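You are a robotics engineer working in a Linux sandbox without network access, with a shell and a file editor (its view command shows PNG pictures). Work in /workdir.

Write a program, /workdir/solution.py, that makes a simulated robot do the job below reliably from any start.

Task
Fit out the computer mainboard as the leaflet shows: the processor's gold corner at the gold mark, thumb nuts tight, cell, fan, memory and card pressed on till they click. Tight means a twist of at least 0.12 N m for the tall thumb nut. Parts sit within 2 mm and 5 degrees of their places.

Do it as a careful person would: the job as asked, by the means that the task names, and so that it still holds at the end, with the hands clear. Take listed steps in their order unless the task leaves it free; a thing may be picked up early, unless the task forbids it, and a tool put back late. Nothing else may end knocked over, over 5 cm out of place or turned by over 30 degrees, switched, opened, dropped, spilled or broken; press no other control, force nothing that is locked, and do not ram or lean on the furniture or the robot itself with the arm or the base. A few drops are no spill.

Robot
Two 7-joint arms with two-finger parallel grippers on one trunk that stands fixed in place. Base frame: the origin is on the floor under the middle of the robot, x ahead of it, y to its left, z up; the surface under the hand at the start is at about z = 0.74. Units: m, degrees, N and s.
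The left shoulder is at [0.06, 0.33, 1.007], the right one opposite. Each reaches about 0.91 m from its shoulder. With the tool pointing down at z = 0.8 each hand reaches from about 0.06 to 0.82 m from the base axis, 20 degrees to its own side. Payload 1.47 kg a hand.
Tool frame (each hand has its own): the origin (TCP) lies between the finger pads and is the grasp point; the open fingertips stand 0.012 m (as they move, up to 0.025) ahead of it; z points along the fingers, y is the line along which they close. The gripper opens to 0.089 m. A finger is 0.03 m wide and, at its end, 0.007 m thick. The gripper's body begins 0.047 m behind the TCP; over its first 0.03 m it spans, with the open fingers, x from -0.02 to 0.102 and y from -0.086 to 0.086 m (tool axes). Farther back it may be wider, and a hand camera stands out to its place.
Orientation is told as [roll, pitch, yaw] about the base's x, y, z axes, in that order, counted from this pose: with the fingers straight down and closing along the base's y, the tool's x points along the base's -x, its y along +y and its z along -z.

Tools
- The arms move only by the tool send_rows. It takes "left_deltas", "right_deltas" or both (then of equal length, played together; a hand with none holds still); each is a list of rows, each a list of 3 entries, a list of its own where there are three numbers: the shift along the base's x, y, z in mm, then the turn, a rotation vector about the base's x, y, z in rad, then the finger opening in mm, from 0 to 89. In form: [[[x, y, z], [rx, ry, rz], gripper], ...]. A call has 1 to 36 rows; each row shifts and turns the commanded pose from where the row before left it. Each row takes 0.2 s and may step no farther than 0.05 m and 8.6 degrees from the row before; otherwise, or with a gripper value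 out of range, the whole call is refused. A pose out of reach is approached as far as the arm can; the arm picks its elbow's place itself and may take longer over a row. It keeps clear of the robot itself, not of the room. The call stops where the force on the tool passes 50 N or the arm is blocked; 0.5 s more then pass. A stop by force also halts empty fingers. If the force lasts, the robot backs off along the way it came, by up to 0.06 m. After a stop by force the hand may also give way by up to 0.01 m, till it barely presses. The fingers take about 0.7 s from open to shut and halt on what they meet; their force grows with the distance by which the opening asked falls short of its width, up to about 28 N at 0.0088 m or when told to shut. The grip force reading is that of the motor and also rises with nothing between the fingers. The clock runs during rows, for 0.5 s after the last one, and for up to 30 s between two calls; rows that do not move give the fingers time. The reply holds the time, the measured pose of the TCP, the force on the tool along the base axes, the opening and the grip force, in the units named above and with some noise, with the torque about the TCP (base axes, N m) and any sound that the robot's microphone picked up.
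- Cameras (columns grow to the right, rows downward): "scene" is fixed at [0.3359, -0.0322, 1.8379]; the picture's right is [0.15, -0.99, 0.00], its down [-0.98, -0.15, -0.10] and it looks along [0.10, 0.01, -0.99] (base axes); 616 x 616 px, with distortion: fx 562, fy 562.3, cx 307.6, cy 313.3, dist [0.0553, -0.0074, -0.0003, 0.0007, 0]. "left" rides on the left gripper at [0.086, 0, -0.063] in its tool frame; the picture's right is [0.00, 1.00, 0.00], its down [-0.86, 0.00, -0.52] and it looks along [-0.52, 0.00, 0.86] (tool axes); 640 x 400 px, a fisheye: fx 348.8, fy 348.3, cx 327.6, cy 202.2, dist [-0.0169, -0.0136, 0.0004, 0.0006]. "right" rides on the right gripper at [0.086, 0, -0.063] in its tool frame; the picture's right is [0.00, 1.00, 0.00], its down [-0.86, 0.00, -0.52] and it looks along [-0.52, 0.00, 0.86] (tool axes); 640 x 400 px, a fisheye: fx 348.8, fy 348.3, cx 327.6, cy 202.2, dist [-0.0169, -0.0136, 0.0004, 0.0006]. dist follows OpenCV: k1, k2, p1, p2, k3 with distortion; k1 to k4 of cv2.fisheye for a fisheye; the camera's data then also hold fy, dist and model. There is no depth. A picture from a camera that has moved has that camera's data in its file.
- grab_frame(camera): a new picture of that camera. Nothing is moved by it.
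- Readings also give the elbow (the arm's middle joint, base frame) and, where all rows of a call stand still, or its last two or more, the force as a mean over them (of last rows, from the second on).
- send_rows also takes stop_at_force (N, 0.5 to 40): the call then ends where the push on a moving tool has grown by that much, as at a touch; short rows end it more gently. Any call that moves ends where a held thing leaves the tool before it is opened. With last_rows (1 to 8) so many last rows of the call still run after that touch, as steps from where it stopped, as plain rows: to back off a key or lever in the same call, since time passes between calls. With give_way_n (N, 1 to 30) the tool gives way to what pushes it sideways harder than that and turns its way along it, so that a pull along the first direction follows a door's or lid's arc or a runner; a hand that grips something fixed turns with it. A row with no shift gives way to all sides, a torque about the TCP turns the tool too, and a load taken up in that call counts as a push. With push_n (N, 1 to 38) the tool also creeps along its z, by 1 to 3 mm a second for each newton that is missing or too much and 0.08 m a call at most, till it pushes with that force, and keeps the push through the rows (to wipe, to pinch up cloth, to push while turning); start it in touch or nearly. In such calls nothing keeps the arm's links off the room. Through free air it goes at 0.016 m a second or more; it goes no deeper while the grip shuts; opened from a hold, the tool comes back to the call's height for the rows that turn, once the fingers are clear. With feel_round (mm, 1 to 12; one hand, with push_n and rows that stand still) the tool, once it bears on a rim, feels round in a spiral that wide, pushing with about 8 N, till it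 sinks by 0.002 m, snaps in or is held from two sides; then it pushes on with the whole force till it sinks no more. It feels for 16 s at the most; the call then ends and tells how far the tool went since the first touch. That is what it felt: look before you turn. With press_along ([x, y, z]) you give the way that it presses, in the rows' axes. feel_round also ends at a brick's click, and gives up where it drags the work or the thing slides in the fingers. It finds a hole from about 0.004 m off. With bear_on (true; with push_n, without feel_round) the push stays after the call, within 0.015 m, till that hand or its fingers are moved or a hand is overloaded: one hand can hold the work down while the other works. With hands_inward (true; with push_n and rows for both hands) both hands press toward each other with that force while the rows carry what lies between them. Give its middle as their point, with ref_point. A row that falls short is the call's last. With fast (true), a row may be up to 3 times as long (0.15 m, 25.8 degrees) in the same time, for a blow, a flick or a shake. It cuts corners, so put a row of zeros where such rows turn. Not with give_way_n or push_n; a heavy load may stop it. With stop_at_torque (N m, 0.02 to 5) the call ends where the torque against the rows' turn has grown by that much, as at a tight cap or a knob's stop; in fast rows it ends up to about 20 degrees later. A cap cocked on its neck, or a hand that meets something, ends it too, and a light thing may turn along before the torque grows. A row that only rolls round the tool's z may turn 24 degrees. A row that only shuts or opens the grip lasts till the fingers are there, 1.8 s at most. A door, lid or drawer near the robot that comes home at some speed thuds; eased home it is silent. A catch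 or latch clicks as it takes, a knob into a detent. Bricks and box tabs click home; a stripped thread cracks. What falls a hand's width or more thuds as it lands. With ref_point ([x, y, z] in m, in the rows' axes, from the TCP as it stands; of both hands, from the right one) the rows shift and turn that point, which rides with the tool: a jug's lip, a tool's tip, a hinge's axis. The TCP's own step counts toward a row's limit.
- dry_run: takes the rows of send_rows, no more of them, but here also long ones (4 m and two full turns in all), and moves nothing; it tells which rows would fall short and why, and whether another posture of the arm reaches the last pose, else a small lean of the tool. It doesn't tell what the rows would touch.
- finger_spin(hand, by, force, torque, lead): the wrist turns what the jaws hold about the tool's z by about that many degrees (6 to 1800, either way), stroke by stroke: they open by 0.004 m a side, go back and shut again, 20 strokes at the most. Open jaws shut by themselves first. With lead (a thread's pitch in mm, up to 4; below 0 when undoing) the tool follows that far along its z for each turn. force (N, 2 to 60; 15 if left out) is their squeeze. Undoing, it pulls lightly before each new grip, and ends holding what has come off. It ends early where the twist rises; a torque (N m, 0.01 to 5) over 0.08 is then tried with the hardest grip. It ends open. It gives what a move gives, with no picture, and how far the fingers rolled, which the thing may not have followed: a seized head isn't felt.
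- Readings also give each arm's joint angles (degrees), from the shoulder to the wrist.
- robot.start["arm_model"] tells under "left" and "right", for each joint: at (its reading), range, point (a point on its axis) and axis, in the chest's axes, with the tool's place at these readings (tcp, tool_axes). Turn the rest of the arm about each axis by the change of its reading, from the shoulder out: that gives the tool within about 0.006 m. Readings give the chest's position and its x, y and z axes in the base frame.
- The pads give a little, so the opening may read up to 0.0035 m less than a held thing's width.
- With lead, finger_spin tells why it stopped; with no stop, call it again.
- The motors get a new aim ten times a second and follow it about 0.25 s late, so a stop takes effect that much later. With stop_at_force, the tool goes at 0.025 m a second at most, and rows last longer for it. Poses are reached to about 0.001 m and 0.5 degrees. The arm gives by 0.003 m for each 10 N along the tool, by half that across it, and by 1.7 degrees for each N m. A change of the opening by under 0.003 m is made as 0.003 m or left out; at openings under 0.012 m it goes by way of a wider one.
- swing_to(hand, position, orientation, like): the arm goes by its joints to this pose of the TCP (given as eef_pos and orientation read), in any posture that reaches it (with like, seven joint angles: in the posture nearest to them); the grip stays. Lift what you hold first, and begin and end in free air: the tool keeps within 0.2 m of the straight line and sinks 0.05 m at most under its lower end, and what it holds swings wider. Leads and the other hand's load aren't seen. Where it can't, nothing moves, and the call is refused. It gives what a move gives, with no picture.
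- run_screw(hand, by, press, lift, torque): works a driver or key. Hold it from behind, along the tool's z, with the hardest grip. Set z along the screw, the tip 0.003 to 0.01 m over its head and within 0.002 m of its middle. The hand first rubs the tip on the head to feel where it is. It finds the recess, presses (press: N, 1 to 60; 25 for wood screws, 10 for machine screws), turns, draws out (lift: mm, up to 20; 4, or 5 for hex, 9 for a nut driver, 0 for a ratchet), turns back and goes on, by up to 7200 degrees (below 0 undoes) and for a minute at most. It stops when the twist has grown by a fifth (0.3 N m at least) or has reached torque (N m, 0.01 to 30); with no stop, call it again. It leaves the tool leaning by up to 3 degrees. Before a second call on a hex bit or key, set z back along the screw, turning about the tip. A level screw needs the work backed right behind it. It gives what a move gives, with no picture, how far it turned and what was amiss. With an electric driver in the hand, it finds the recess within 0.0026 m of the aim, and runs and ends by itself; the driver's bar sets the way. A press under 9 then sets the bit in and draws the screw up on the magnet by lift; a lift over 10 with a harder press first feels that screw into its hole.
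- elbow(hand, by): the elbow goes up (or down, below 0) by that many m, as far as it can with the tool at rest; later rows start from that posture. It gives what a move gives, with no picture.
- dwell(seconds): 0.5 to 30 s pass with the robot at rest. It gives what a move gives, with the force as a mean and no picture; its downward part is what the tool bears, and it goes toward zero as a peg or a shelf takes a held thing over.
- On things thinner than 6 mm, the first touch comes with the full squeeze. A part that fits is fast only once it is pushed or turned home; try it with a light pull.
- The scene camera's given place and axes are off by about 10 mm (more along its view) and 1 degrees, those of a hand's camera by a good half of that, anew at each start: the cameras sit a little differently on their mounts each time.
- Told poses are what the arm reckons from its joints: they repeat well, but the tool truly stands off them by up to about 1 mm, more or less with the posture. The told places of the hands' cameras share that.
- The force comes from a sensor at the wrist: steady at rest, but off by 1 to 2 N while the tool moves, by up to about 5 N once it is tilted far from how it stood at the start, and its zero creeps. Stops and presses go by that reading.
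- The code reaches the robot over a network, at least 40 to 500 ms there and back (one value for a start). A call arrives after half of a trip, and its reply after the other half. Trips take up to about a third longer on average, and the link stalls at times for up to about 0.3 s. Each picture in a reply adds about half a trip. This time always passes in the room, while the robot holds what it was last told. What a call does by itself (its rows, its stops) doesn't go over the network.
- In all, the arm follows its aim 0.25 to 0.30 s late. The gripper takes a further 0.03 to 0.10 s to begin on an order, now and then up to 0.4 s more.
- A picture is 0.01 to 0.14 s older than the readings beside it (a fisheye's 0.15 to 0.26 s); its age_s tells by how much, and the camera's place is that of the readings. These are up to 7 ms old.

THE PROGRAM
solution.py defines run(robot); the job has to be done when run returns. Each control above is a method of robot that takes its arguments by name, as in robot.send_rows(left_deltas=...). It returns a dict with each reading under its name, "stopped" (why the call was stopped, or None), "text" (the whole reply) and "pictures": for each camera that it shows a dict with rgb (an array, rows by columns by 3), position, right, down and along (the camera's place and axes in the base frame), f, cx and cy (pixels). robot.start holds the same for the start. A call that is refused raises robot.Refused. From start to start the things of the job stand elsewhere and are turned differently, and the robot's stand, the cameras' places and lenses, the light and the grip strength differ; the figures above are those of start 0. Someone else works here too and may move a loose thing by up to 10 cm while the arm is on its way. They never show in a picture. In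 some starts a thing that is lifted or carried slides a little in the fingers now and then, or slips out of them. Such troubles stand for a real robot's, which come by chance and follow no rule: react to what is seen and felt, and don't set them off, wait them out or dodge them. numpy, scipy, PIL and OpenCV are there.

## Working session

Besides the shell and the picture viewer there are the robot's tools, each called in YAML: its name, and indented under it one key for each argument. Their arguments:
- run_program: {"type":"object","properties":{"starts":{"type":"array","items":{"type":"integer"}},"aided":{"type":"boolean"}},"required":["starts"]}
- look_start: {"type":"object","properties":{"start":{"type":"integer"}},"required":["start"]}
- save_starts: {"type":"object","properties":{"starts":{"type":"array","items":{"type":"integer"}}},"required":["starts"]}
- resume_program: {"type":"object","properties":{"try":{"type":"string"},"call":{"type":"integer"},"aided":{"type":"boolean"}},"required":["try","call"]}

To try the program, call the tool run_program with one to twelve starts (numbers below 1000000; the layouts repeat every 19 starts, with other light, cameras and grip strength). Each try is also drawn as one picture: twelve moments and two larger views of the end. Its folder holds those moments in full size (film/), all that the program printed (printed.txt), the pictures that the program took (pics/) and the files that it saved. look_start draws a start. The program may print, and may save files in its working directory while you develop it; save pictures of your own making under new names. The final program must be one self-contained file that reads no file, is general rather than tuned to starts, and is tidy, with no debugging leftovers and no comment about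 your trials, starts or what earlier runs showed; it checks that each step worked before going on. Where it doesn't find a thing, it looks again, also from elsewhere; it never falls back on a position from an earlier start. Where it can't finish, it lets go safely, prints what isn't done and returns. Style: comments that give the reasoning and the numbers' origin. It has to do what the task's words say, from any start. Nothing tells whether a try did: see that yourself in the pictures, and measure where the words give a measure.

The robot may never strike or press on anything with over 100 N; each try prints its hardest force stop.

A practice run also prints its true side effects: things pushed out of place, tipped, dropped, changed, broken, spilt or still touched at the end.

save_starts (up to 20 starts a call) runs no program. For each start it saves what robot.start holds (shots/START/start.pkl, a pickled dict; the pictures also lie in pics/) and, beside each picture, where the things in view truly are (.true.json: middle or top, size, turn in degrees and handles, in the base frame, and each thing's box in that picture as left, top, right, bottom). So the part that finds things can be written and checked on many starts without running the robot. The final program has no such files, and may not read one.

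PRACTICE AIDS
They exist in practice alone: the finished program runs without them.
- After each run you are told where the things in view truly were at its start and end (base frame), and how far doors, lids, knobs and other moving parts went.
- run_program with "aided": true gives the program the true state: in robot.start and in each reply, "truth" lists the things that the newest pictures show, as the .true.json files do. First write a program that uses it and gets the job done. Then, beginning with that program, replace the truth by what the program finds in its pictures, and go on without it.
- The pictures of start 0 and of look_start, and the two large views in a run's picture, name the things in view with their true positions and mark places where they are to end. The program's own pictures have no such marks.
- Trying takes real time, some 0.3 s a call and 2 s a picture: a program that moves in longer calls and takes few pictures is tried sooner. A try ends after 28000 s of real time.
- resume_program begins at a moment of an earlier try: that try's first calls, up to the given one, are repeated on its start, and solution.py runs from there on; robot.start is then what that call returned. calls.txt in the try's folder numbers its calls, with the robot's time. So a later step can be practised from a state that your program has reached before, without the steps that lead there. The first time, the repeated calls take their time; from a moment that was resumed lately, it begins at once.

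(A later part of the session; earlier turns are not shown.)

```bash
cd /workdir && for s in 11 13 2; do echo "== $s"; NOQ='s/xxxx//' W=230 ./lg 22_$s | grep -B4 -A1 REFUSED | sed 's/ F \[.*\] o/ o/'; done; echo; G='^@' W=170 ./lg 22_2 | awk '/PLAN thumb/{c++} c>=1' | grep -v '@ board\|@ pick_up\|@ insert\|@ release'
```

```text
== 11
#368 L 6 [0. 0. 20.] g0.0 -> [743.9,119.8,786.8] [0.7,-4.6,0.1] o9.5 27.9 q [17,60,1,56,-4,60,-160] 
#369 L 3 [0. 0. 25.] g0.0 -> [743.7,119.9,812.2] [0.7,-4.6,0.1] o9.5 28.2 q [17,58,2,55,-4,62,-160] 
@ hand_over
#370 L 4 [0.2 0. 60.3] g0.0 -> [744.2,119.8,872.6] [0.7,-4.6,0.1] o9.5 28.3 q [17,56,2,50,-4,70,-161] 
#371 swing_to REFUSED it found no way there; nothing moved
@ PRINT the left arm has no free way: it found no way there; nothing moved; trying again
== 13
@ hold True 9.5 of 9.8 [-0. 0. -1.1]
#483 R 6 [0. 0. 20.] g0.0 -> [576.4,177.6,790.4] [1.0,-5.2,-17.7] o9.5 28.1 q [44,65,3,47,-7,66,-114] 
#484 R 3 [0. 0. 25.] g0.0 -> [576.4,177.8,815.9] [1.0,-5.2,-17.7] o9.5 28.0 q [44,63,3,45,-8,68,-114] 
@ hand_over
#485 swing_to REFUSED it found no way there; nothing moved
@ PRINT the right arm has no free way: it found no way there; nothing moved; trying again
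== 2
#536 L 6 [0. 0. 20.] g0.0 -> [843.3,247.8,789.4] [1.5,34.8,-146.2] o9.2 27.8 q [8,63,3,59,-42,38,72] 
#537 L 3 [0. 0. 25.] g0.0 -> [843.3,247.7,814.7] [1.5,34.8,-146.2] o9.2 28.2 q [8,60,3,60,-41,39,70] 
@ hand_over
#538 L 4 [0.9 -0. 60.2] g0.0 -> [844.6,247.8,874.9] [1.5,34.8,-146.2] o9.2 27.5 q [8,56,5,59,-39,44,66] 
#539 swing_to REFUSED it found no way there; nothing moved
@ PRINT the left arm has no free way: it found no way there; nothing moved; trying again
--
#699 L 6 [0. 0. 20.] g0.0 -> [705.8,355.1,792.9] [0.1,29.7,-176.5] o10.0 28.6 q [0,35,-2,113,3,2,-1] 
#700 L 3 [0. 0. 25.] g0.0 -> [706.2,354.7,818.1] [0.1,29.8,-176.5] o10.0 28.0 q [1,31,-3,113,3,6,-1] 
@ hand_over
#701 L 3 [0.1 0.6 20.4] g0.0 -> [706.4,355.5,838.2] [0.1,29.7,-176.5] o10.0 27.9 q [1,29,-3,113,3,8,0] 
#702 swing_to REFUSED it found no way there; nothing moved
@ PRINT the left arm has no free way: it found no way there; nothing moved; trying again

@ PLAN thumb nut [749.5 172.5 750.5] left g11(w10 c1.3) > g0(w18 c0.0) cost 3.9 to [19.5 -5.5 18.7] 1s 05:40:47
@ examine thumb nut [771.3 165.5 750.4] yaw 159.3 tilt 85.4 share 0.65 ev 47 rest 0 TRUE-mid [0. -0.3 -1.2] tilt 83 yaw -84.0 moved [0.5 -0.1 1.7]
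@ hold True 9.7 of 9.8 [-0.1 -0. -1.8]
@ hand_over
@ load [0.2 0. 0. -0. -0. 0. 0. 0. 0.] 4/4 foot [38.4 -260.1 57.8] TRUE-mid [0.1 -0.5 -0.4] tilt 40 yaw 65.0
@ load [0. 0. 0.1 0. 0.3 -0. 0.1 -0. -0.1] 4/4 4/9 foot [38.4 -260.1 57.8] TRUE-mid [0.1 -0.4 -0.3] tilt 40 yaw 65.0
@ hold True 17.5 of 17.7 [-0.5 0. 0.3]
@ PRINT the left arm was stopped: stopped in row 4 (right hand): the held thing left the tool; the commanded pose is now the measured one; trying again
@ put_down
@ PRINT the thumb nut has slipped out of the fingers; trying again
@ seek thumb nut [421.4 -0.9 957.8]
@ find thumb nut [423. -121.1 745.9] yaw 93.6 tilt 82.6 share 0.81 ev 71 rest 0 TRUE-mid [-0.2 -1.2 -0.7] tilt 82 yaw 19.0 1s
@ PLAN thumb nut [422.2 -98.8 748.7] left g11(w10 c1.3) > g0(w18 c0.0) cost 2.5 to [19.5 -5.5 18.7] 7s 05:42:18
@ examine thumb nut [422.3 -122. 745.7] yaw 87.4 tilt 84.8 share 0.60 ev 41 rest 0 TRUE-mid [-0.1 -0.4 0.3] tilt 82 yaw 19.0 moved [-0.1 -0.8 -1.]
@ hold True 9.7 of 9.8 [1. -0. -1.4]
@ hand_over
@ load [0. 0. 0. -0. -0. 0. 0. 0. 0.] 4/4 foot [38.4 -260.1 58.2] TRUE-mid [0.1 -0.4 0.3] tilt 40 yaw -113.0
@ load [-0. 0. 0.1 0. -0.3 -0. 0. -0. -0.1] 4/4 5/9 foot [38.5 -260.1 58.1] TRUE-mid [0.1 -0.4 0.3] tilt 40 yaw -113.0
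@ hold True 17.5 of 17.7 [-0.7 0. 0.]
@ load [-0.3 -0. -0.3 0.1 1.1 0. -0.7 0. 0.1] 44/50 35/45 foot [39. -259.5 58.] TRUE-mid [-0.3 -0.2 0.2] tilt 40 yaw -113.0
@ load [0. -0.1 0. 0.1 0.1 0. 0. 0. 0.] 33/50 foot [20.1 -6. 53.7] TRUE-mid [-0.4 -0.9 -0.5] tilt 0 yaw -25.0
@ load [0. -0. -0. 0. 0. 0. 0. 0. 0.] 45/50 foot [18.6 -4.9 35.3] TRUE-mid [-0.5 -1.1 -0.1] tilt 0 yaw -24.0
@ lowered True [19.5 -5.5 19.5] yaw 90.1 tilt 0.2
@ tighten
@ stroke right g0(w18 c0.0) 29
@ IN PLACE thumb nut True [0. -0.1 0.2 0.2 0. -0.] 44/66 TRUE-mid [0.3 -1.4 0.4] tilt 0 yaw -48.0
@ PLAN thumb nut [722.5 276.5 750.8] left g34(w18 c0.0) STAGE cost 11.6 to [65.3 -221.8 -11.4] 7s 05:48:04
@ examine thumb nut [741.4 290.5 751.3] yaw -140.0 tilt 86.5 share 0.57 ev 38 rest 0 TRUE-mid [-0.5 0.4 -0.7] tilt 83 yaw -19.0 moved [3. -1.9 1.9]
@ hold True 17.3 of 17.7 [-0.4 -0. -1.]
@ put_down
@ load [0.5 -0.1 -0. -0. -0.8 -0. 0. 0. 0.] 36/60 foot [65.3 -220.9 32.6] TRUE-mid [-0.9 0.2 -0.8] tilt 80 yaw -102.0
@ PLAN thumb nut [439.2 -0.4 748.1] right g11(w10 c1.3) > g0(w18 c0.0) cost 2.3 to [-55.5 -5.5 18.7] 3s 05:49:01
@ examine thumb nut [455. -15.2 745.4] yaw 144.5 tilt 83.5 share 0.87 ev 80 rest 0 TRUE-mid [-0.3 -0.7 -1.] tilt 83 yaw -112.0 moved [0.1 1.1 -0.1]
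@ hold True 9.7 of 9.8 [0.3 -0. -2.6]
@ hand_over
@ load [-0. -0. 0. 0. 0. -0. 0. 0. 0.] 4/4 foot [68.9 -257.8 58.] TRUE-mid [0.3 -0. 0.7] tilt 41 yaw -111.0
@ load [0. 0. -0. -0. -0.1 0. -0.1 -0. 0.1] 4/4 9/10 foot [69. -257.8 58.] TRUE-mid [0.3 0. 0.7] tilt 41 yaw -111.0
@ hold True 17.5 of 17.7 [0.7 0. 0.4]
@ load [-0.2 -0. -0.2 0. 0.1 0. 0.7 0. 0.] 39/50 38/43 foot [68.9 -257.7 58.3] TRUE-mid [0.3 0.1 0.3] tilt 41 yaw -111.0
@ load [-0. 0. -0.1 -0. 0.4 0. 0. 0. 0.] 34/50 foot [-56.9 -5.7 53.7] TRUE-mid [-0. -0.3 0.3] tilt 1 yaw -127.0
@ load [0.1 -0.1 -0.1 0.1 0.4 -0. 0. 0. 0.] 37/50 foot [-55. -6.1 35.4] TRUE-mid [0.3 -0.5 -0.1] tilt 1 yaw -128.0
@ lowered True [-55.4 -5.7 19.1] yaw 165.3 tilt 0.1
@ tighten
@ stroke left g0(w18 c0.0) 29
@ IN PLACE thumb nut True [0.1 -0.2 0.1 0.1 -0. -0.] 55/68 TRUE-mid [0.9 -0.3 0.4] tilt 0 yaw -150.0
@ PLAN thumb nut [859.1 257.3 747.4] left g8(w10 c5.3) > g2(w18 c2.7) cost 14.1 to [19.5 69.5 18.7] 2s 05:53:30
@ examine thumb nut [839.8 245.3 745.5] yaw 36.3 tilt 87.5 share 0.73 ev 46 rest 0 TRUE-mid [1.3 -0.6 0.5] tilt 83 yaw -80.0 moved [-0.4 0.3 -0.9]
@ hold True 9.2 of 9.8 [0.5 0. -1.9]
@ hand_over
@ PRINT the left arm has no free way: it found no way there; nothing moved; trying again
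@ put_down
@ load [0.4 0. 0.1 -0. -0. 0. 0. 0. 0.] 20/32 foot [29.5 -241.1 33.5] TRUE-mid [0.2 -0.7 0.5] tilt 80 yaw 154.0
@ PLAN thumb nut [440.4 -0.6 748.2] right g11(w10 c1.3) > g1(w18 c1.3) cost 3.3 to [-55.5 69.5 18.7] 1s 05:54:13
@ examine thumb nut [439.6 22.5 745.3] yaw -95.6 tilt 84.2 share 0.81 ev 72 rest 0 TRUE-mid [0.2 -1.1 0.4] tilt 83 yaw 168.0 moved [-1.6 0.7 -0.6]
@ hold True 10.0 of 9.8 [-0.4 -0. -1.7]
@ hand_over
@ load [1. 0. 0.2 -0. -0. 0. 0. 0. 0.] 0/4 foot [68.9 -257.5 56.5] TRUE-mid [0. -2.3 -1.8] tilt 37 yaw -45.0
@ load [2.4 0. -0.1 0. -0.9 -0. -0.3 -0.5 0.1] 1/4 18/21 foot [70.5 -257.5 54.8] TRUE-mid [0.1 -0.4 -0.3] tilt 37 yaw -45.0
@ hold True 18.1 of 17.7 [0.4 0. 1.1]
@ load [-0.5 0. -0.1 -0.1 0.2 -0. 0.5 -0.1 -0.1] 43/48 43/54 foot [70.8 -258. 54.7] TRUE-mid [-0.2 -0.3 -0.2] tilt 37 yaw -45.0
@ load [-0. 0. -0. -0.1 0.2 -0. 0. 0. 0.] 35/48 foot [-56. 69.2 53.2] TRUE-mid [0.3 -0.6 0.9] tilt 0 yaw 3.0
@ load [-0.1 0.1 -0. -0.1 -0.1 -0. 0. 0. 0.] 43/48 foot [-55.7 69.3 35.6] TRUE-mid [0.4 -0.5 0.4] tilt 1 yaw 4.0
@ lowered True [-55.7 69.2 18.6] yaw 74.8 tilt 0.2
@ tighten
@ stroke left g2(w18 c2.7) 13
@ PRINT the thumb nut is not on its stud; trying again
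@ PLAN thumb nut [719.1 354.5 749.1] left g19(w10 c5.0) > g2(w18 c2.7) cost 15.7 to [19.5 69.5 18.7] 1s 06:02:14
@ examine thumb nut [695.8 353.6 748.4] yaw -1.8 tilt 83.9 share 0.72 ev 49 rest 0 TRUE-mid [0.8 -0.1 0.2] tilt 83 yaw 117.0 moved [-0.9 0.6 1.8]
@ hold True 10.0 of 9.8 [-0. 0. -0.4]
@ hand_over
@ PRINT the left arm has no free way: it found no way there; nothing moved; trying again
@ put_down
@ load [0.2 -0.1 0. 0. 0. -0. 0. 0. 0.] 12/24 foot [33. -251.4 33.9] TRUE-mid [0.6 -1.1 2.2] tilt 90 yaw 31.0
@ PLAN thumb nut [440.3 -0.4 747.] right g11(w10 c1.3) > g1(w18 c1.3) cost 3.5 to [-55.5 69.5 18.7] 0s 06:03:05
@ examine thumb nut [426.8 18.9 745.1] yaw -66.9 tilt 83.1 share 0.75 ev 64 rest 0 TRUE-mid [-0.6 -1.3 0.2] tilt 83 yaw 133.0 moved [-2.7 -0.3 0.8]
@ hold True 10.0 of 9.8 [-0.2 -0. -2.6]
@ hand_over
@ load [1.2 -0. 0.2 0. -0.1 -0. 0. 0. 0.] 1/4 foot [68.9 -257.7 56.6] TRUE-mid [-0.9 1.1 1.1] tilt 38 yaw -85.0
@ load [0.1 0. 0.2 0. 0.6 -0. -0.2 0.2 0.] 2/4 21/22 foot [68.9 -257.7 56.4] TRUE-mid [0.2 -0.1 1.5] tilt 38 yaw -85.0
@ hold True 17.5 of 17.7 [-0.4 0. 0.1]
@ load [0.1 0. -0.5 -0. 0.1 -0. 0.6 0. 0.4] 45/48 37/51 foot [68.5 -258.2 57.] TRUE-mid [0.6 -0.6 0.9] tilt 38 yaw -85.0
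@ load [-0.1 -0. -0.1 0.1 -0.4 0. 0. 0. 0.] 37/48 foot [-52.8 72.2 58.3] TRUE-mid [1. -0.8 0.7] tilt 1 yaw -32.0
@ load [0.2 0.1 0. -0.1 0.1 -0. 0. 0. 0.] 20/48 foot [-52.7 71.9 40.] TRUE-mid [0.5 0.2 19.] tilt 1 yaw -35.0
@ lowered True [-56.4 69.4 22.1] yaw 75.2 tilt 0.4
@ load [-0.9 -0. -0.2 -0. -0.5 -0. 0. 0. 0.] 17/48 foot [-55.9 68.3 35.4] TRUE-mid [1.9 -1.2 -21.3] tilt 0 yaw 94.0
@ lowered True [-55.5 70.1 22.2] yaw 75.2 tilt 0.4
@ load [-0.8 -0. -0.1 0.1 -0.4 0. 0. 0. 0.] 14/48 foot [-55.9 67.8 35.4] TRUE-mid [1.8 -1.1 -21.3] tilt 0 yaw 94.0
@ lowered True [-54.9 69.7 22.2] yaw 75.3 tilt 0.2
@ load [-1.1 0. -0.2 -0. -0.5 -0. 0. 0. 0.] 18/48 foot [-55.9 67.8 34.8] TRUE-mid [2.1 -1.3 -20.7] tilt 0 yaw 94.0
@ lowered True [-55.2 70.1 22.4] yaw 74.7 tilt 0.1
@ load [-0.4 0. -0.1 -0. -0.4 -0. 0. 0. 0.] 14/48 foot [-55.9 68.9 35.8] TRUE-mid [0.9 -1.3 -21.7] tilt 0 yaw 94.0
@ lowered True [-56.1 69.3 22.2] yaw 75.2 tilt 0.3
@ load [-0. 0.1 -0. -0.1 0.3 -0. 0. 0. 0.] 12/48 foot [-56. 69.9 35.6] TRUE-mid [0.2 -1.3 -21.6] tilt 0 yaw 94.0
@ lowered True [-55.1 68.4 22.3] yaw 75.1 tilt 0.1
@ load [0.1 -0. 0. -0. -0.3 -0. 0. 0. 0.] 18/48 foot [-55.3 68.5 35.2] TRUE-mid [1.6 -0.6 -21.2] tilt 0 yaw 94.0
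@ lowered True [-54.1 69.7 22.8] yaw 74.9 tilt 0.3
@ load [0. 0. 0. -0. -0.1 -0. 0. 0. 0.] 17/48 foot [-55.8 68.7 35.1] TRUE-mid [1.1 -1.3 -21.] tilt 0 yaw 94.0
@ lowered True [-54.8 70.8 22.5] yaw 75.0 tilt 0.2
@ load [-0. -0.1 -0. 0.1 0.2 0. 0. 0. 0.] 21/48 foot [-54.9 70.2 35.4] TRUE-mid [-0. -0. -21.3] tilt 0 yaw 94.0
@ lowered True [-56.2 70.9 22.9] yaw 75.0 tilt 0.3
@ load [-0. -0. 0. 0. -0.7 0. 0. 0. 0.] 16/48 foot [-55.1 69.1 36.] TRUE-mid [1. -0.5 -22.] tilt 0 yaw 94.0
@ lowered True [-57.8 69.3 23.] yaw 75.0 tilt 0.2
@ load [-0.3 -0. -0.1 0. -0.3 0. 0. 0. 0.] 18/48 foot [-55.6 69.1 35.3] TRUE-mid [0.9 -0.9 -21.3] tilt 0 yaw 94.0
@ lowered True [-56.3 67.7 22.3] yaw 75.0 tilt 0.2
@ load [-0.1 0.1 -0. -0.1 -0.3 -0. 0. 0. 0.] 20/48 foot [-55.8 69.9 36.1] TRUE-mid [0.3 -1. -22.1] tilt 0 yaw 94.0
@ lowered True [-54.9 68. 22.6] yaw 74.9 tilt 0.2
@ PRINT the thumb nut does not go in; trying again
@ put_down
@ load [0.9 -0. 0.2 0. 0.2 0. 0. 0. 0.] 6/43 foot [49.4 -238.4 28.4] TRUE-mid [-0.5 -4. 34.6] tilt 5 yaw -120.0
@ PLAN thumb nut [439.4 0.1 757.9] left g1(w18 c1.3) cost 2.7 to [-55.5 69.5 18.7] 0s 06:08:56
@ examine thumb nut [438.3 -6.8 740.] yaw 0.2 tilt 0.2 share 0.66 ev 42 rest 1 TRUE-mid [-0.2 -0.2 -0.5] tilt 0 yaw -121.0 moved [-1.2 -6.9 4.6]
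@ PRINT the thumb nut lies otherwise than it did; trying again
@ PLAN thumb nut [438.2 -6.8 762.5] left g1(w18 c1.3) cost 2.7 to [-55.5 69.5 18.7] 0s 06:09:03
@ examine thumb nut [438. -6.4 739.6] yaw 1.3 tilt 0.3 share 0.65 ev 41 rest 1 TRUE-mid [0.1 -0.6 -0.1] tilt 0 yaw -121.0 moved [-0.4 0.4 -0.4]
@ hold True 17.3 of 17.7 [0.5 0. -0.1]
@ load [-0.7 -0.1 -0.1 0.1 -0.4 0. 0. 0. 0.] 31/48 foot [-55.8 69.4 58.] TRUE-mid [0.6 -1.2 1.1] tilt 1 yaw -125.0
@ load [1. 0. 0.2 -0.1 0.5 -0. 0. 0. 0.] 18/48 foot [-54.6 73.6 42.4] TRUE-mid [-2.3 0.2 16.7] tilt 3 yaw -125.0
@ lowered True [-55.8 68.9 22.] yaw 75.2 tilt 0.1
@ load [0. 0.1 0. -0.1 -0.4 -0. 0. 0. 0.] 11/46 foot [-56. 69. 36.] TRUE-mid [0.9 -1.2 -22.] tilt 0 yaw 95.0
@ lowered True [-55.4 70.2 21.8] yaw 75.2 tilt 0.3
@ tighten
@ stroke left g2(w18 c2.7) 17
@ IN PLACE thumb nut True [-0.1 -0.1 0.1 0. 0.1 0.1] 42/59 TRUE-mid [0.7 -0.1 0.4] tilt 0 yaw -23.0
@ survey 10
@ find thumb nut [573.4 265.2 750.2] yaw -88.3 tilt 81.2 share 0.45 ev 23 rest 0 TRUE-mid [106.1 -160. 39.3] tilt 0 yaw -148.0 5s
@ PLAN thumb nut [574.9 243. 753.7] left g11(w10 c1.3) > g2(w18 c2.7) cost 4.6 to [19.5 69.5 18.7] 5s 06:13:53
@ examine thumb nut [576.9 248.5 743.7] yaw -3.0 tilt 0.6 share 0.39 ev 8 rest 1 TRUE-mid [103.9 -165.5 26.8] tilt 0 yaw -148.0 moved [2.2 5.6 12.5]
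@ PRINT the thumb nut lies otherwise than it did; trying again
@ PLAN thumb nut [577.1 248.5 766.2] left g2(w18 c2.7) cost 5.3 to [19.5 69.5 18.7] 0s 06:14:09
@ examine thumb nut [579.6 263.6 749.4] yaw -95.8 tilt 85.5 share 0.40 ev 11 rest 0 TRUE-mid [101.2 -158.1 41.8] tilt 0 yaw -148.0 moved [2.7 -7.4 -15.]
@ PRINT the thumb nut lies otherwise than it did; trying again
@ PLAN thumb nut [579.8 241.1 751.2] left g11(w10 c1.3) > g2(w18 c2.7) cost 6.4 to [19.5 69.5 18.7] 0s 06:14:18
@ examine thumb nut [577.6 222.9 747.6] yaw -118.8 tilt 93.1 share 0.38 ev 8 rest 0 TRUE-mid [103.4 -162.3 46.6] tilt 0 yaw -148.0 moved [-2.1 4.2 -4.8]
@ PRINT the thumb nut lies otherwise than it did; trying again
@ PLAN thumb nut [577.6 245.3 746.4] left g12(w10 c2.7) > g2(w18 c2.7) cost 16.3 to [19.5 69.5 18.7] 0s 06:14:27
@ examine None moved None
@ seek thumb nut [577.6 245.3 746.4]
@ find thumb nut [604.5 265. 749.1] yaw -77.0 tilt 87.7 share 0.54 ev 32 rest 0 TRUE-mid [73.9 -159.7 43.] tilt 0 yaw -148.0 1s
@ PRINT the thumb nut is not where it was; trying again
@ PRINT Stopped,as the thumb nut is not where it was. Not done: 1 x thumb nut,1 x fan,2 x memory stick,1 x card
@ END left: {'thumb nut': 1,'fan': 1,'memory stick': 2,'card': 1} calls 970 2772 s wall,97 s cpu 214 MB
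```

```bash
cd /workdir; ls; wc -l src/*; cat src/10_geometry.py src/20_vision.py
```

```text
__pycache__
all.sh
ba.py
ba_left.pkl
base.py
c1.py
c2.py
cal0.pkl
cal5.pkl
cal6.pkl
collect.py
data.py
dev.py
devrun.py
exp.py
g1.py
g2.py
g3.py
g4.py
geo.py
k1.py
k10.py
k11.py
k12.py
k13.py
k14.py
k15.py
k16.py
k2.py
k3.py
k4.py
k5.py
k6.py
k7.py
k8.py
k9.py
kin.py
lg
main.py
mont.py
pics
r1.py
r2.py
rec.py
runs
rv.py
shots
solution.py
src
start0
t1.py
t10.py
t2.py
t3.py
t4.py
t5.py
t6.py
t7.py
t8.py
t9.py
v
v_left.pkl
xr.npy
  121 src/10_geometry.py
  299 src/20_vision.py
  129 src/30_models.py
  241 src/40_arm.py
   92 src/45_calibrate.py
  162 src/50_search.py
   74 src/60_grips.py
  177 src/70_plan.py
  478 src/80_job.py
 1773 total
import copy
import functools
import itertools
import re

import cv2
import numpy as np
from numpy.linalg import inv, norm
from scipy.optimize import least_squares
from scipy.spatial.transform import Rotation

# ---------------------------------------------------------------------------
# Poses: 4 x 4 matrices, in mm; angles in degrees
# ---------------------------------------------------------------------------

UP = np.array([0.0, 0.0, 1.0])


def shift(x=0.0, y=0.0, z=0.0):
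    pose = np.eye(4)
    pose[:3, 3] = x, y, z
    return pose


def turn(x=0.0, y=0.0, z=0.0):
    """The turn with this rotation vector."""
    pose = np.eye(4)
    pose[:3, :3] = cv2.Rodrigues(np.radians([x, y, z], dtype=float))[0]
    return pose


def step(six):
    return shift(*six[:3]) @ turn(*six[3:6])


def apply(pose, points):
    return np.asarray(points, float) @ pose[:3, :3].T + pose[:3, 3]


def place_of(pose):
    return pose[:3, 3].copy()


def yaw_of(pose):
    return np.degrees(np.arctan2(pose[1, 0], pose[0, 0]))


def tilt_of(pose):
    """How far the pose's z stands from the vertical."""
    return np.degrees(np.arccos(np.clip(pose[2, 2], -1, 1)))


def turn_between(a, b):
    """The rotation vector (rad, base axes) that takes the axes of a to those of b."""
    return Rotation.from_matrix(b[:3, :3] @ a[:3, :3].T).as_rotvec()


def apart(a, b):
    """The distance and the angle between two poses."""
    return norm(a[:3, 3] - b[:3, 3]), np.degrees(norm(turn_between(a, b)))


def wrapped(angle, period=360):
    return (angle + period / 2) % period - period / 2


def unit(vectors):
    vectors = np.asarray(vectors, float)
    return vectors / np.maximum(norm(vectors, axis=-1, keepdims=True), 1e-9)


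def box(x0, x1, y0, y1, z0, z1):
    return np.array([[x0, y0, z0], [x1, y1, z1]], float)


def opposite(corners):
    """A box turned half round the z axis."""
    return np.sort(corners * [-1, -1, 1], axis=0)


def disc(radius, z0, z1):
    """Three boxes that make up a cylinder, to within 4 % of its radius."""
    return [box(-a, a, -b, b, z0, z1) for a, b in radius * np.array([(0.96, 0.4), (0.73, 0.73), (0.4, 0.96)])]


def hidden(points, eye, boxes):
    """Which points have one of the boxes between them and the eye (all in the boxes' frame)."""
    if not len(boxes):
        return np.zeros(len(points), bool)
    ray = eye - points
    ray[np.abs(ray) < 1e-6] = 1e-6
    cuts = (np.asarray(boxes)[:, :, None] - points) / ray
    enters, leaves = cuts.min(1).max(-1), cuts.max(1).min(-1)
    return ((enters < leaves) & (leaves > 0) & (enters < 1)).any(0)


def solids(pose, boxes):
    """Boxes at a pose (or at many) as rows of their middle, their three axes and their half sizes."""
    boxes, pose = np.asarray(boxes, float), np.asarray(pose)[..., None, :, :]
    axes = np.swapaxes(pose[..., :3, :3], -1, -2)
    middle = pose[..., :3, 3] + np.einsum('...k,...kj->...j', boxes.mean(1), axes)
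    parts = middle, axes[..., 0, :], axes[..., 1, :], axes[..., 2, :], (boxes[:, 1] - boxes[:, 0]) / 2
    return np.stack(np.broadcast_arrays(*parts), -2)


def gaps(a, b, far=40.0):
    """The room between each solid of a and each of b: the widest gap along any of their 15
    separating axes. It is negative where they overlap, and is not worked out beyond far."""
    shape, a = a.shape[:-2], a.reshape(-1, 5, 3)
    between = b[:, 0] - a[:, None, 0]
    outside = np.abs(np.einsum('abj,bkj->abk', between, b[:, 1:4])) - b[:, 4]
    near = np.nonzero(outside.max(-1) < far + norm(a[:, None, 4], axis=-1))
    a, b = a[near[0]], b[near[1]]
    crossed = np.cross(a[:, 1:4, None], b[:, None, 1:4]).reshape(-1, 9, 3)
    axes = np.concatenate([a[:, 1:4], b[:, 1:4], unit(crossed + 1e-6)], 1)
    widths = sum(np.abs(axes @ (s[:, 1:4] * s[:, 4, :, None]).transpose(0, 2, 1)).sum(-1) for s in (a, b))
    room = np.full(between.shape[:2], far)
    room[near] = np.minimum((np.abs(np.einsum('nkj,nj->nk', axes, between[near])) - widths).max(1, initial=-np.inf), far)
    return room.reshape(*shape, -1)


# ---------------------------------------------------------------------------
# Seeing: edge models, fitted to the pictures of the hand cameras
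# ---------------------------------------------------------------------------

# How the inside of an outline differs from what lies round it, as weights of red, green
# and blue. The hues sum to zero, so shade and shadow don't count. ANY takes every change.
LIGHT, DARK = unit([1, 1, 1]), unit([-1, -1, -1])
GREEN, GOLD = unit([-1, 1, 0]), unit([1, 0, -1])
BLUE, RED = unit([-1, 0, 1]), unit([2, -1, -1])
ANY = np.zeros(3)


def rect(x0, x1, y0, y1):
    return [(x0, y0), (x1, y0), (x1, y1), (x0, y1)]


def square(x, y, half):
    return rect(x - half, x + half, y - half, y + half)


def circle(x, y, radius, sides=24):
    angles = np.arange(sides) * 2 * np.pi / sides
    return np.c_[np.cos(angles), np.sin(angles)] * radius * 1.004 + (x, y)


class Shape:
    """A thing as short pieces of edge, and as boxes that hide edges and stand in the way."""

    def __init__(self, *boxes):
        self.boxes = list(boxes)
        # A piece: place, direction, outward direction, its two faces' normals, contrast.
        self.pieces = np.zeros((0, 6, 3))

    def edge(self, a, b, outward, face, other_face, contrast, spacing):
        a, b = np.asarray(a, float), np.asarray(b, float)
        count = max(1, round(norm(b - a) / spacing))
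        pieces = np.tile(np.array([a, unit(b - a), unit(outward), face, other_face, contrast]), (count, 1, 1))
        pieces[:, 0] += (np.arange(count)[:, None] + 0.5) / count * (b - a)
        self.pieces = np.concatenate([self.pieces, pieces])
        return self

    def patch(self, outline, z, contrast, spacing=2.0):
        """A flat mark that faces +z. Outlines run anticlockwise."""
        for a, b in zip(outline, np.roll(outline, -1, 0)):
            side = unit([b[1] - a[1], a[0] - b[0], 0])
            self.edge([*a, z], [*b, z], side, UP, np.zeros(3), contrast, spacing)
        return self

    def prism(self, outline, z0, z1, contrast, spacing=2.0):
        """A body of one colour; only its silhouette is looked for."""
        following = np.roll(outline, -1, 0)
        sides = [unit([b[1] - a[1], a[0] - b[0], 0]) for a, b in zip(outline, following)]
        for a, b, side, before in zip(outline, following, sides, np.roll(sides, 1, 0)):
            self.edge([*a, z1], [*b, z1], side + UP, UP, side, contrast, spacing)
            self.edge([*a, z0], [*b, z0], side - UP, -UP, side, contrast, spacing)
            if z1 - z0 > 2 * spacing:
                self.edge([*a, z0], [*a, z1], side + before, before, side, contrast, spacing)
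        return self

    def add(self, other, pose):
        """Takes in another shape, put at this pose."""
        pieces = other.pieces.copy()
        pieces[:, :5] = pieces[:, :5] @ pose[:3, :3].T
        pieces[:, 0] += pose[:3, 3]
        self.pieces = np.concatenate([self.pieces, pieces])
        for corners in other.boxes:
            corners = apply(pose, list(itertools.product(*corners.T)))
            self.boxes.append(np.array([corners.min(0), corners.max(0)]))
        return self

    def seen_from(self, eye):
        """The pieces that show as an outline: one of their faces is turned to the eye, one not."""
        to_eye = unit(eye - self.pieces[:, 0])
        facing = np.einsum('nkj,nj->nk', self.pieces[:, 3:5], to_eye) > 0
        pieces = self.pieces[facing[:, 0] != facing[:, 1]]
        # The boxes are shrunk a little so that they don't hide their own edges.
        shrunk = [b + np.minimum(0.7, (b[1] - b[0]) / 2.5) * [[1], [-1]] for b in self.boxes]
        return pieces[~hidden(pieces[:, 0], eye, shrunk)]


def tip_z(opening):
    """How far the fingertips stand ahead of the TCP. They swing on 55 mm links, which gives
    the stated 12 mm when open and 25 mm at the most."""
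    return np.sqrt(55.0 ** 2 - (opening / 2 - 8.9) ** 2) - 30.04


# Points all over a cube, for the lens bends a box's edges.
CUBE = np.array(list(itertools.product(np.linspace(-1, 1, 5), repeat=3)))


class View:
    """A picture of a hand camera, with the tool's pose and the opening at that moment."""

    def __init__(self, picture, tool, opening, camera):
        self.tool, self.opening, self.camera = tool, opening, camera
        self.raw, self.original = picture['rgb'], self
        self.blank = np.zeros(self.raw.shape[:2], np.uint8)
        self.focus = np.array([picture['f'], picture.get('fy', picture['f'])])
        self.centre = np.array([picture['cx'], picture['cy']])
        self.dist = np.asarray(picture['dist'], float)[:4]
        self.size = np.array(self.raw.shape[1::-1])
        tip, half = tip_z(opening), opening / 2
        finger = [box(-17, 17, half - 1.5, half + 11, -30, tip + 1.5), box(-20, 20, half - 5, half + 30, -60, tip - 36)]
        self.fingers = finger + [opposite(b) for b in finger]

    @property
    def pose(self):
        return self.tool @ self.camera.mount

    def without(self, things, margin=2.5):
        """The same view with these things blanked out, lest their edges be taken for another's."""
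        view = copy.copy(self)
        view.blank = self.blank.copy()
        for solid in (solid for thing in things for solid in thing.solids):
            hull = self.pixels(apply(inv(self.pose), solid[0] + (CUBE * (solid[4] + margin)) @ solid[1:4]))
            cv2.fillConvexPoly(view.blank, cv2.convexHull(np.int32(hull)), 1)
        return view

    def pixels(self, points):
        """Points in the camera's frame to pixels (the fisheye model of OpenCV)."""
        off_axis = np.hypot(points[..., 0], points[..., 1])
        angle = np.minimum(np.arctan2(off_axis, points[..., 2]), 1.4)
        bent = angle * np.polyval([*self.dist[::-1], 1], angle ** 2)
        return points[..., :2] * (bent / np.maximum(off_axis, 1e-9))[..., None] * self.focus + self.centre

    def shows(self, points, margin=4, fingers=True):
        """Which points (camera frame) lie in the picture, not blanked out nor behind a finger."""
        pixels = self.pixels(points)
        # The lens leaves the picture's corners black, from a radius of about 1.03 f on.
        inside = ((pixels > margin) & (pixels < self.size - 1 - margin)).all(-1)
        inside &= norm((pixels - self.centre) / self.focus, axis=-1) < 1.0
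        inside &= self.blank[tuple(np.int32(np.clip(pixels, 0, self.size - 1)).T[::-1])] == 0
        if fingers:
            mount = self.camera.mount
            inside &= ~hidden(apply(mount, points), place_of(mount), self.fingers)
        return inside

    def sample(self, pixels, blur=0.7):
        picture = smoothed(self.original, blur, tuple(self.camera.balance))
        return cv2.remap(picture, pixels.astype(np.float32), None, cv2.INTER_LINEAR, None, cv2.BORDER_REPLICATE)

    def colours(self, points):
        """The colours at those of the points (base frame) that the picture shows."""
        points = apply(inv(self.pose), points)
        points = points[self.shows(points)]
        return self.sample(self.pixels(points)[None])[0] if len(points) else np.zeros((0, 3))

    def plan(self, grid):
        """The picture laid onto a grid of points (base frame), and where it shows them."""
        points = apply(inv(self.pose), grid)
        return self.sample(self.pixels(points)), self.shows(points.reshape(-1, 3)).reshape(grid.shape[:2])

    def outline(self, shape, relative):
        """The visible pieces of a shape at this pose in the camera's frame: the pieces, their
        pixels, and their outward normals in the picture."""
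        return self.trace(shape.seen_from(place_of(inv(relative))), relative)

    def trace(self, pieces, relative):
        pieces = pieces[self.shows(apply(relative, pieces[:, 0]))]
        here, ahead, outside = (self.pixels(apply(relative, pieces[:, 0] + 0.2 * d))
                                for d in (0, pieces[:, 1], pieces[:, 2]))
        normal = unit(ahead - here)[:, ::-1] * [1, -1]
        normal *= np.sign(np.sum(normal * (outside - here), 1))[:, None]
        return pieces, here, normal

    def edges_near(self, pieces, pixels, normal, reach):
        """For each piece the offset (px, along its normal) and the strength of the best edge."""
        offsets = np.arange(-reach - 2, reach + 3)
        line = pixels[:, None] + offsets[:, None] * normal[:, None]
        across = normal[:, None, ::-1] * [1, -1]
        profile = sum(self.sample(line + k * across) for k in (-1, 0, 1)) / 3
        strength = contrast_of(profile[:, :-2], profile[:, 2:], pieces[:, None, 5], relative=False)
        level = profile.mean((1, 2))[:, None] + 40
        before, middle, after = strength[:, :-2], strength[:, 1:-1], strength[:, 2:]
        peak = (middle >= before) & (middle > after)
        # Among clear edges the nearest wins; a faint one must be much nearer.
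        merit = peak * np.clip(middle / level, 0, 0.3) ** 0.5 * np.exp(-0.5 * (offsets[2:-2] / (0.7 * reach)) ** 2)
        # Bright metal has highlights just inside its outline, so of its edges the outermost wins.
        farther_out = np.maximum.accumulate((middle * peak)[:, ::-1], 1)[:, ::-1]
        farther_out = np.c_[farther_out[:, 1:], np.zeros(len(pieces))] * ~pieces[:, 5].any(-1)[:, None]
        merit /= 1 + np.clip(farther_out / level / CLEAR_EDGE, 0, 1.5) ** 2 * OUTER
        best = np.arange(len(pieces)), merit.argmax(1)
        curve = np.minimum(before[best] - 2 * middle[best] + after[best], -1e-6)
        fine = np.clip(0.5 * (before[best] - after[best]) / curve, -0.5, 0.5)
        return offsets[2:-2][best[1]] + fine, (middle * peak / level)[best]


@functools.lru_cache(maxsize=8)
def smoothed(view, blur, balance):
    return cv2.GaussianBlur(view.raw * np.float32(balance), (0, 0), blur)


def contrast_of(inside, outside, weights, relative=True):
    change = inside - outside
    contrast = np.where(weights.any(-1), np.einsum('...j,...j', change, weights),
                        0.8 * np.sqrt(np.einsum('...j,...j', change, change)))
    return contrast / (np.einsum('...j->...', inside + outside) / 6 + 40) if relative else contrast


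OUTER = 0.5
CLEAR_EDGE = 0.06  # relative contrast over 2 px; grain and the mats' shading stay under half of it


def adjust(sightings, spread, reaches=(8, 5, 3, 2)):
    """Finds the unknowns that lay model edges best on picture edges.

    A sighting is (view, shape, relative), where relative(unknowns) is the shape's pose in the
    camera's frame. The unknowns start at zero and are expected within their spread.
    Returns them, and for each sighting the count of visible pieces and of those that match.
    """
    spread = np.asarray(spread, float)
    x = np.zeros(len(spread))
    free = np.flatnonzero(spread)
    for reach in reaches:
        found = []
        for view, shape, relative in sightings:
            pieces, pixels, normal = view.outline(shape, relative(x))
            if len(pieces):
                offset, strength = view.edges_near(pieces, pixels, normal, reach)
                found.append((view, relative, pieces[:, 0], pixels + offset[:, None] * normal, normal, strength))
        if not found:
            return x, np.zeros((len(sightings), 2))

        def misses(x):
            return np.concatenate([np.sum((view.pixels(apply(relative(x), points)) - edge) * normal, 1)
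                                   for view, relative, points, edge, normal, _ in found])

        strength = np.concatenate([f[5] for f in found])
        trust = np.clip(strength / CLEAR_EDGE - 0.5, 0, 1)
        miss = misses(x)
        slopes = np.stack([(misses(x + 0.01 * np.eye(len(x))[i]) - miss) / 0.01 for i in free], 1)
        # Neighbouring pieces err together, so each counts as if good to about 2 px.
        prior, change = 4 / spread[free] ** 2, np.zeros(len(free))
        for scale in np.geomspace(reach, 0.2 * reach + 0.1, 6):
            weight = trust / (1 + ((miss + slopes @ change) / scale) ** 2) ** 1.5
            change = np.linalg.solve(slopes.T @ (slopes * weight[:, None]) + np.diag(prior),
                                     -slopes.T @ (weight * miss) - prior * x[free])
        x[free] += change
    return x, np.array([matches(view, shape, relative(x)) for view, shape, relative in sightings])


def matches(view, shape, relative):
    """The count of the shape's visible pieces, and of those with a clear edge within a pixel."""
    pieces, pixels, normal = view.outline(shape, relative)
    if not len(pieces):
        return 0, 0
    offset, strength = view.edges_near(pieces, pixels, normal, 2)
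    return len(pieces), np.sum(np.clip(strength / CLEAR_EDGE - 0.5, 0, 1) * np.clip(2 - 1.4 * np.abs(offset), 0, 1))


def share(counts):
    """The share of matching pieces; a handful of them proves nothing."""
    visible, matching = np.sum(counts, 0)
    return matching / max(visible, 25)


def refine(shape, views, pose, spread, reaches=(8, 5, 3, 2)):
    """The best pose near this one, and its share of matching edges. The spread (three shifts,
    three turns) counts along the base's axes, round the pose's origin."""
    origin = shift(*place_of(pose))
    axes = inv(origin) @ pose
    sightings = [(view, shape, lambda x, before=inv(view.pose) @ origin: before @ step(x) @ axes) for view in views]
    x, counts = adjust(sightings, spread, reaches)
    return origin @ step(x) @ axes, share(counts)


def sweep(shape, view, pose, offsets, slack):
    """How well the shape's outline fits (1 at best) at this pose moved by each of the level
    offsets. An edge may be off by about the slack (mm)."""
    to_camera = inv(view.pose)
    whole = shape.seen_from(apply(inv(pose), place_of(view.pose)))
    whole = whole[np.linspace(0, len(whole) - 1, min(len(whole), 80)).astype(int)]
    pieces, pixels, normal = view.trace(whole, to_camera @ pose)
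    if len(pieces) < 8:
        return np.zeros(len(offsets))
    # Over a few centimetres the pixels follow the offsets in proportion.
    points = apply(to_camera @ pose, pieces[:, 0])
    slopes = np.array([view.pixels(points + to_camera[:3, k]) - pixels for k in (0, 1)])
    moved = pixels + np.tensordot(offsets, slopes, 1)
    reach = max(1.3, slack * np.median(norm(slopes, axis=-1)))
    blur = max(0.7, round(reach) / 2)
    core, inside, outside, beyond = (view.sample(moved + k * reach * normal, blur) for k in (-2, -1, 1, 2.5))
    fit = contrast_of(inside, outside, pieces[:, 5]) / (2 * CLEAR_EDGE)
    # Bright metal mirrors the ground along its flanks, so its core counts too. And as an edge of
    # any colour is found all over clutter, it needs plain ground beyond it.
    plain = ~pieces[:, 5].any(-1)
    core, clutter = (contrast_of(c[:, plain], outside[:, plain], ANY) / (2 * CLEAR_EDGE) for c in (core, beyond))
    fit[:, plain] = np.clip(np.maximum(core, fit[:, plain]) - clutter + 0.2, 0, 1)
    return np.clip(fit, -0.5, 1).sum(1) / max(len(pieces), 0.7 * len(whole))


def lattice(x0, x1, y0, y1, pitch):
    return np.stack(np.meshgrid(np.arange(x0, x1 + 1e-6, pitch), np.arange(y0, y1 + 1e-6, pitch), indexing='ij'), -1)


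def at_height(places, z):
    return np.concatenate([places, np.broadcast_to(z, places.shape[:-1])[..., None]], -1)
```

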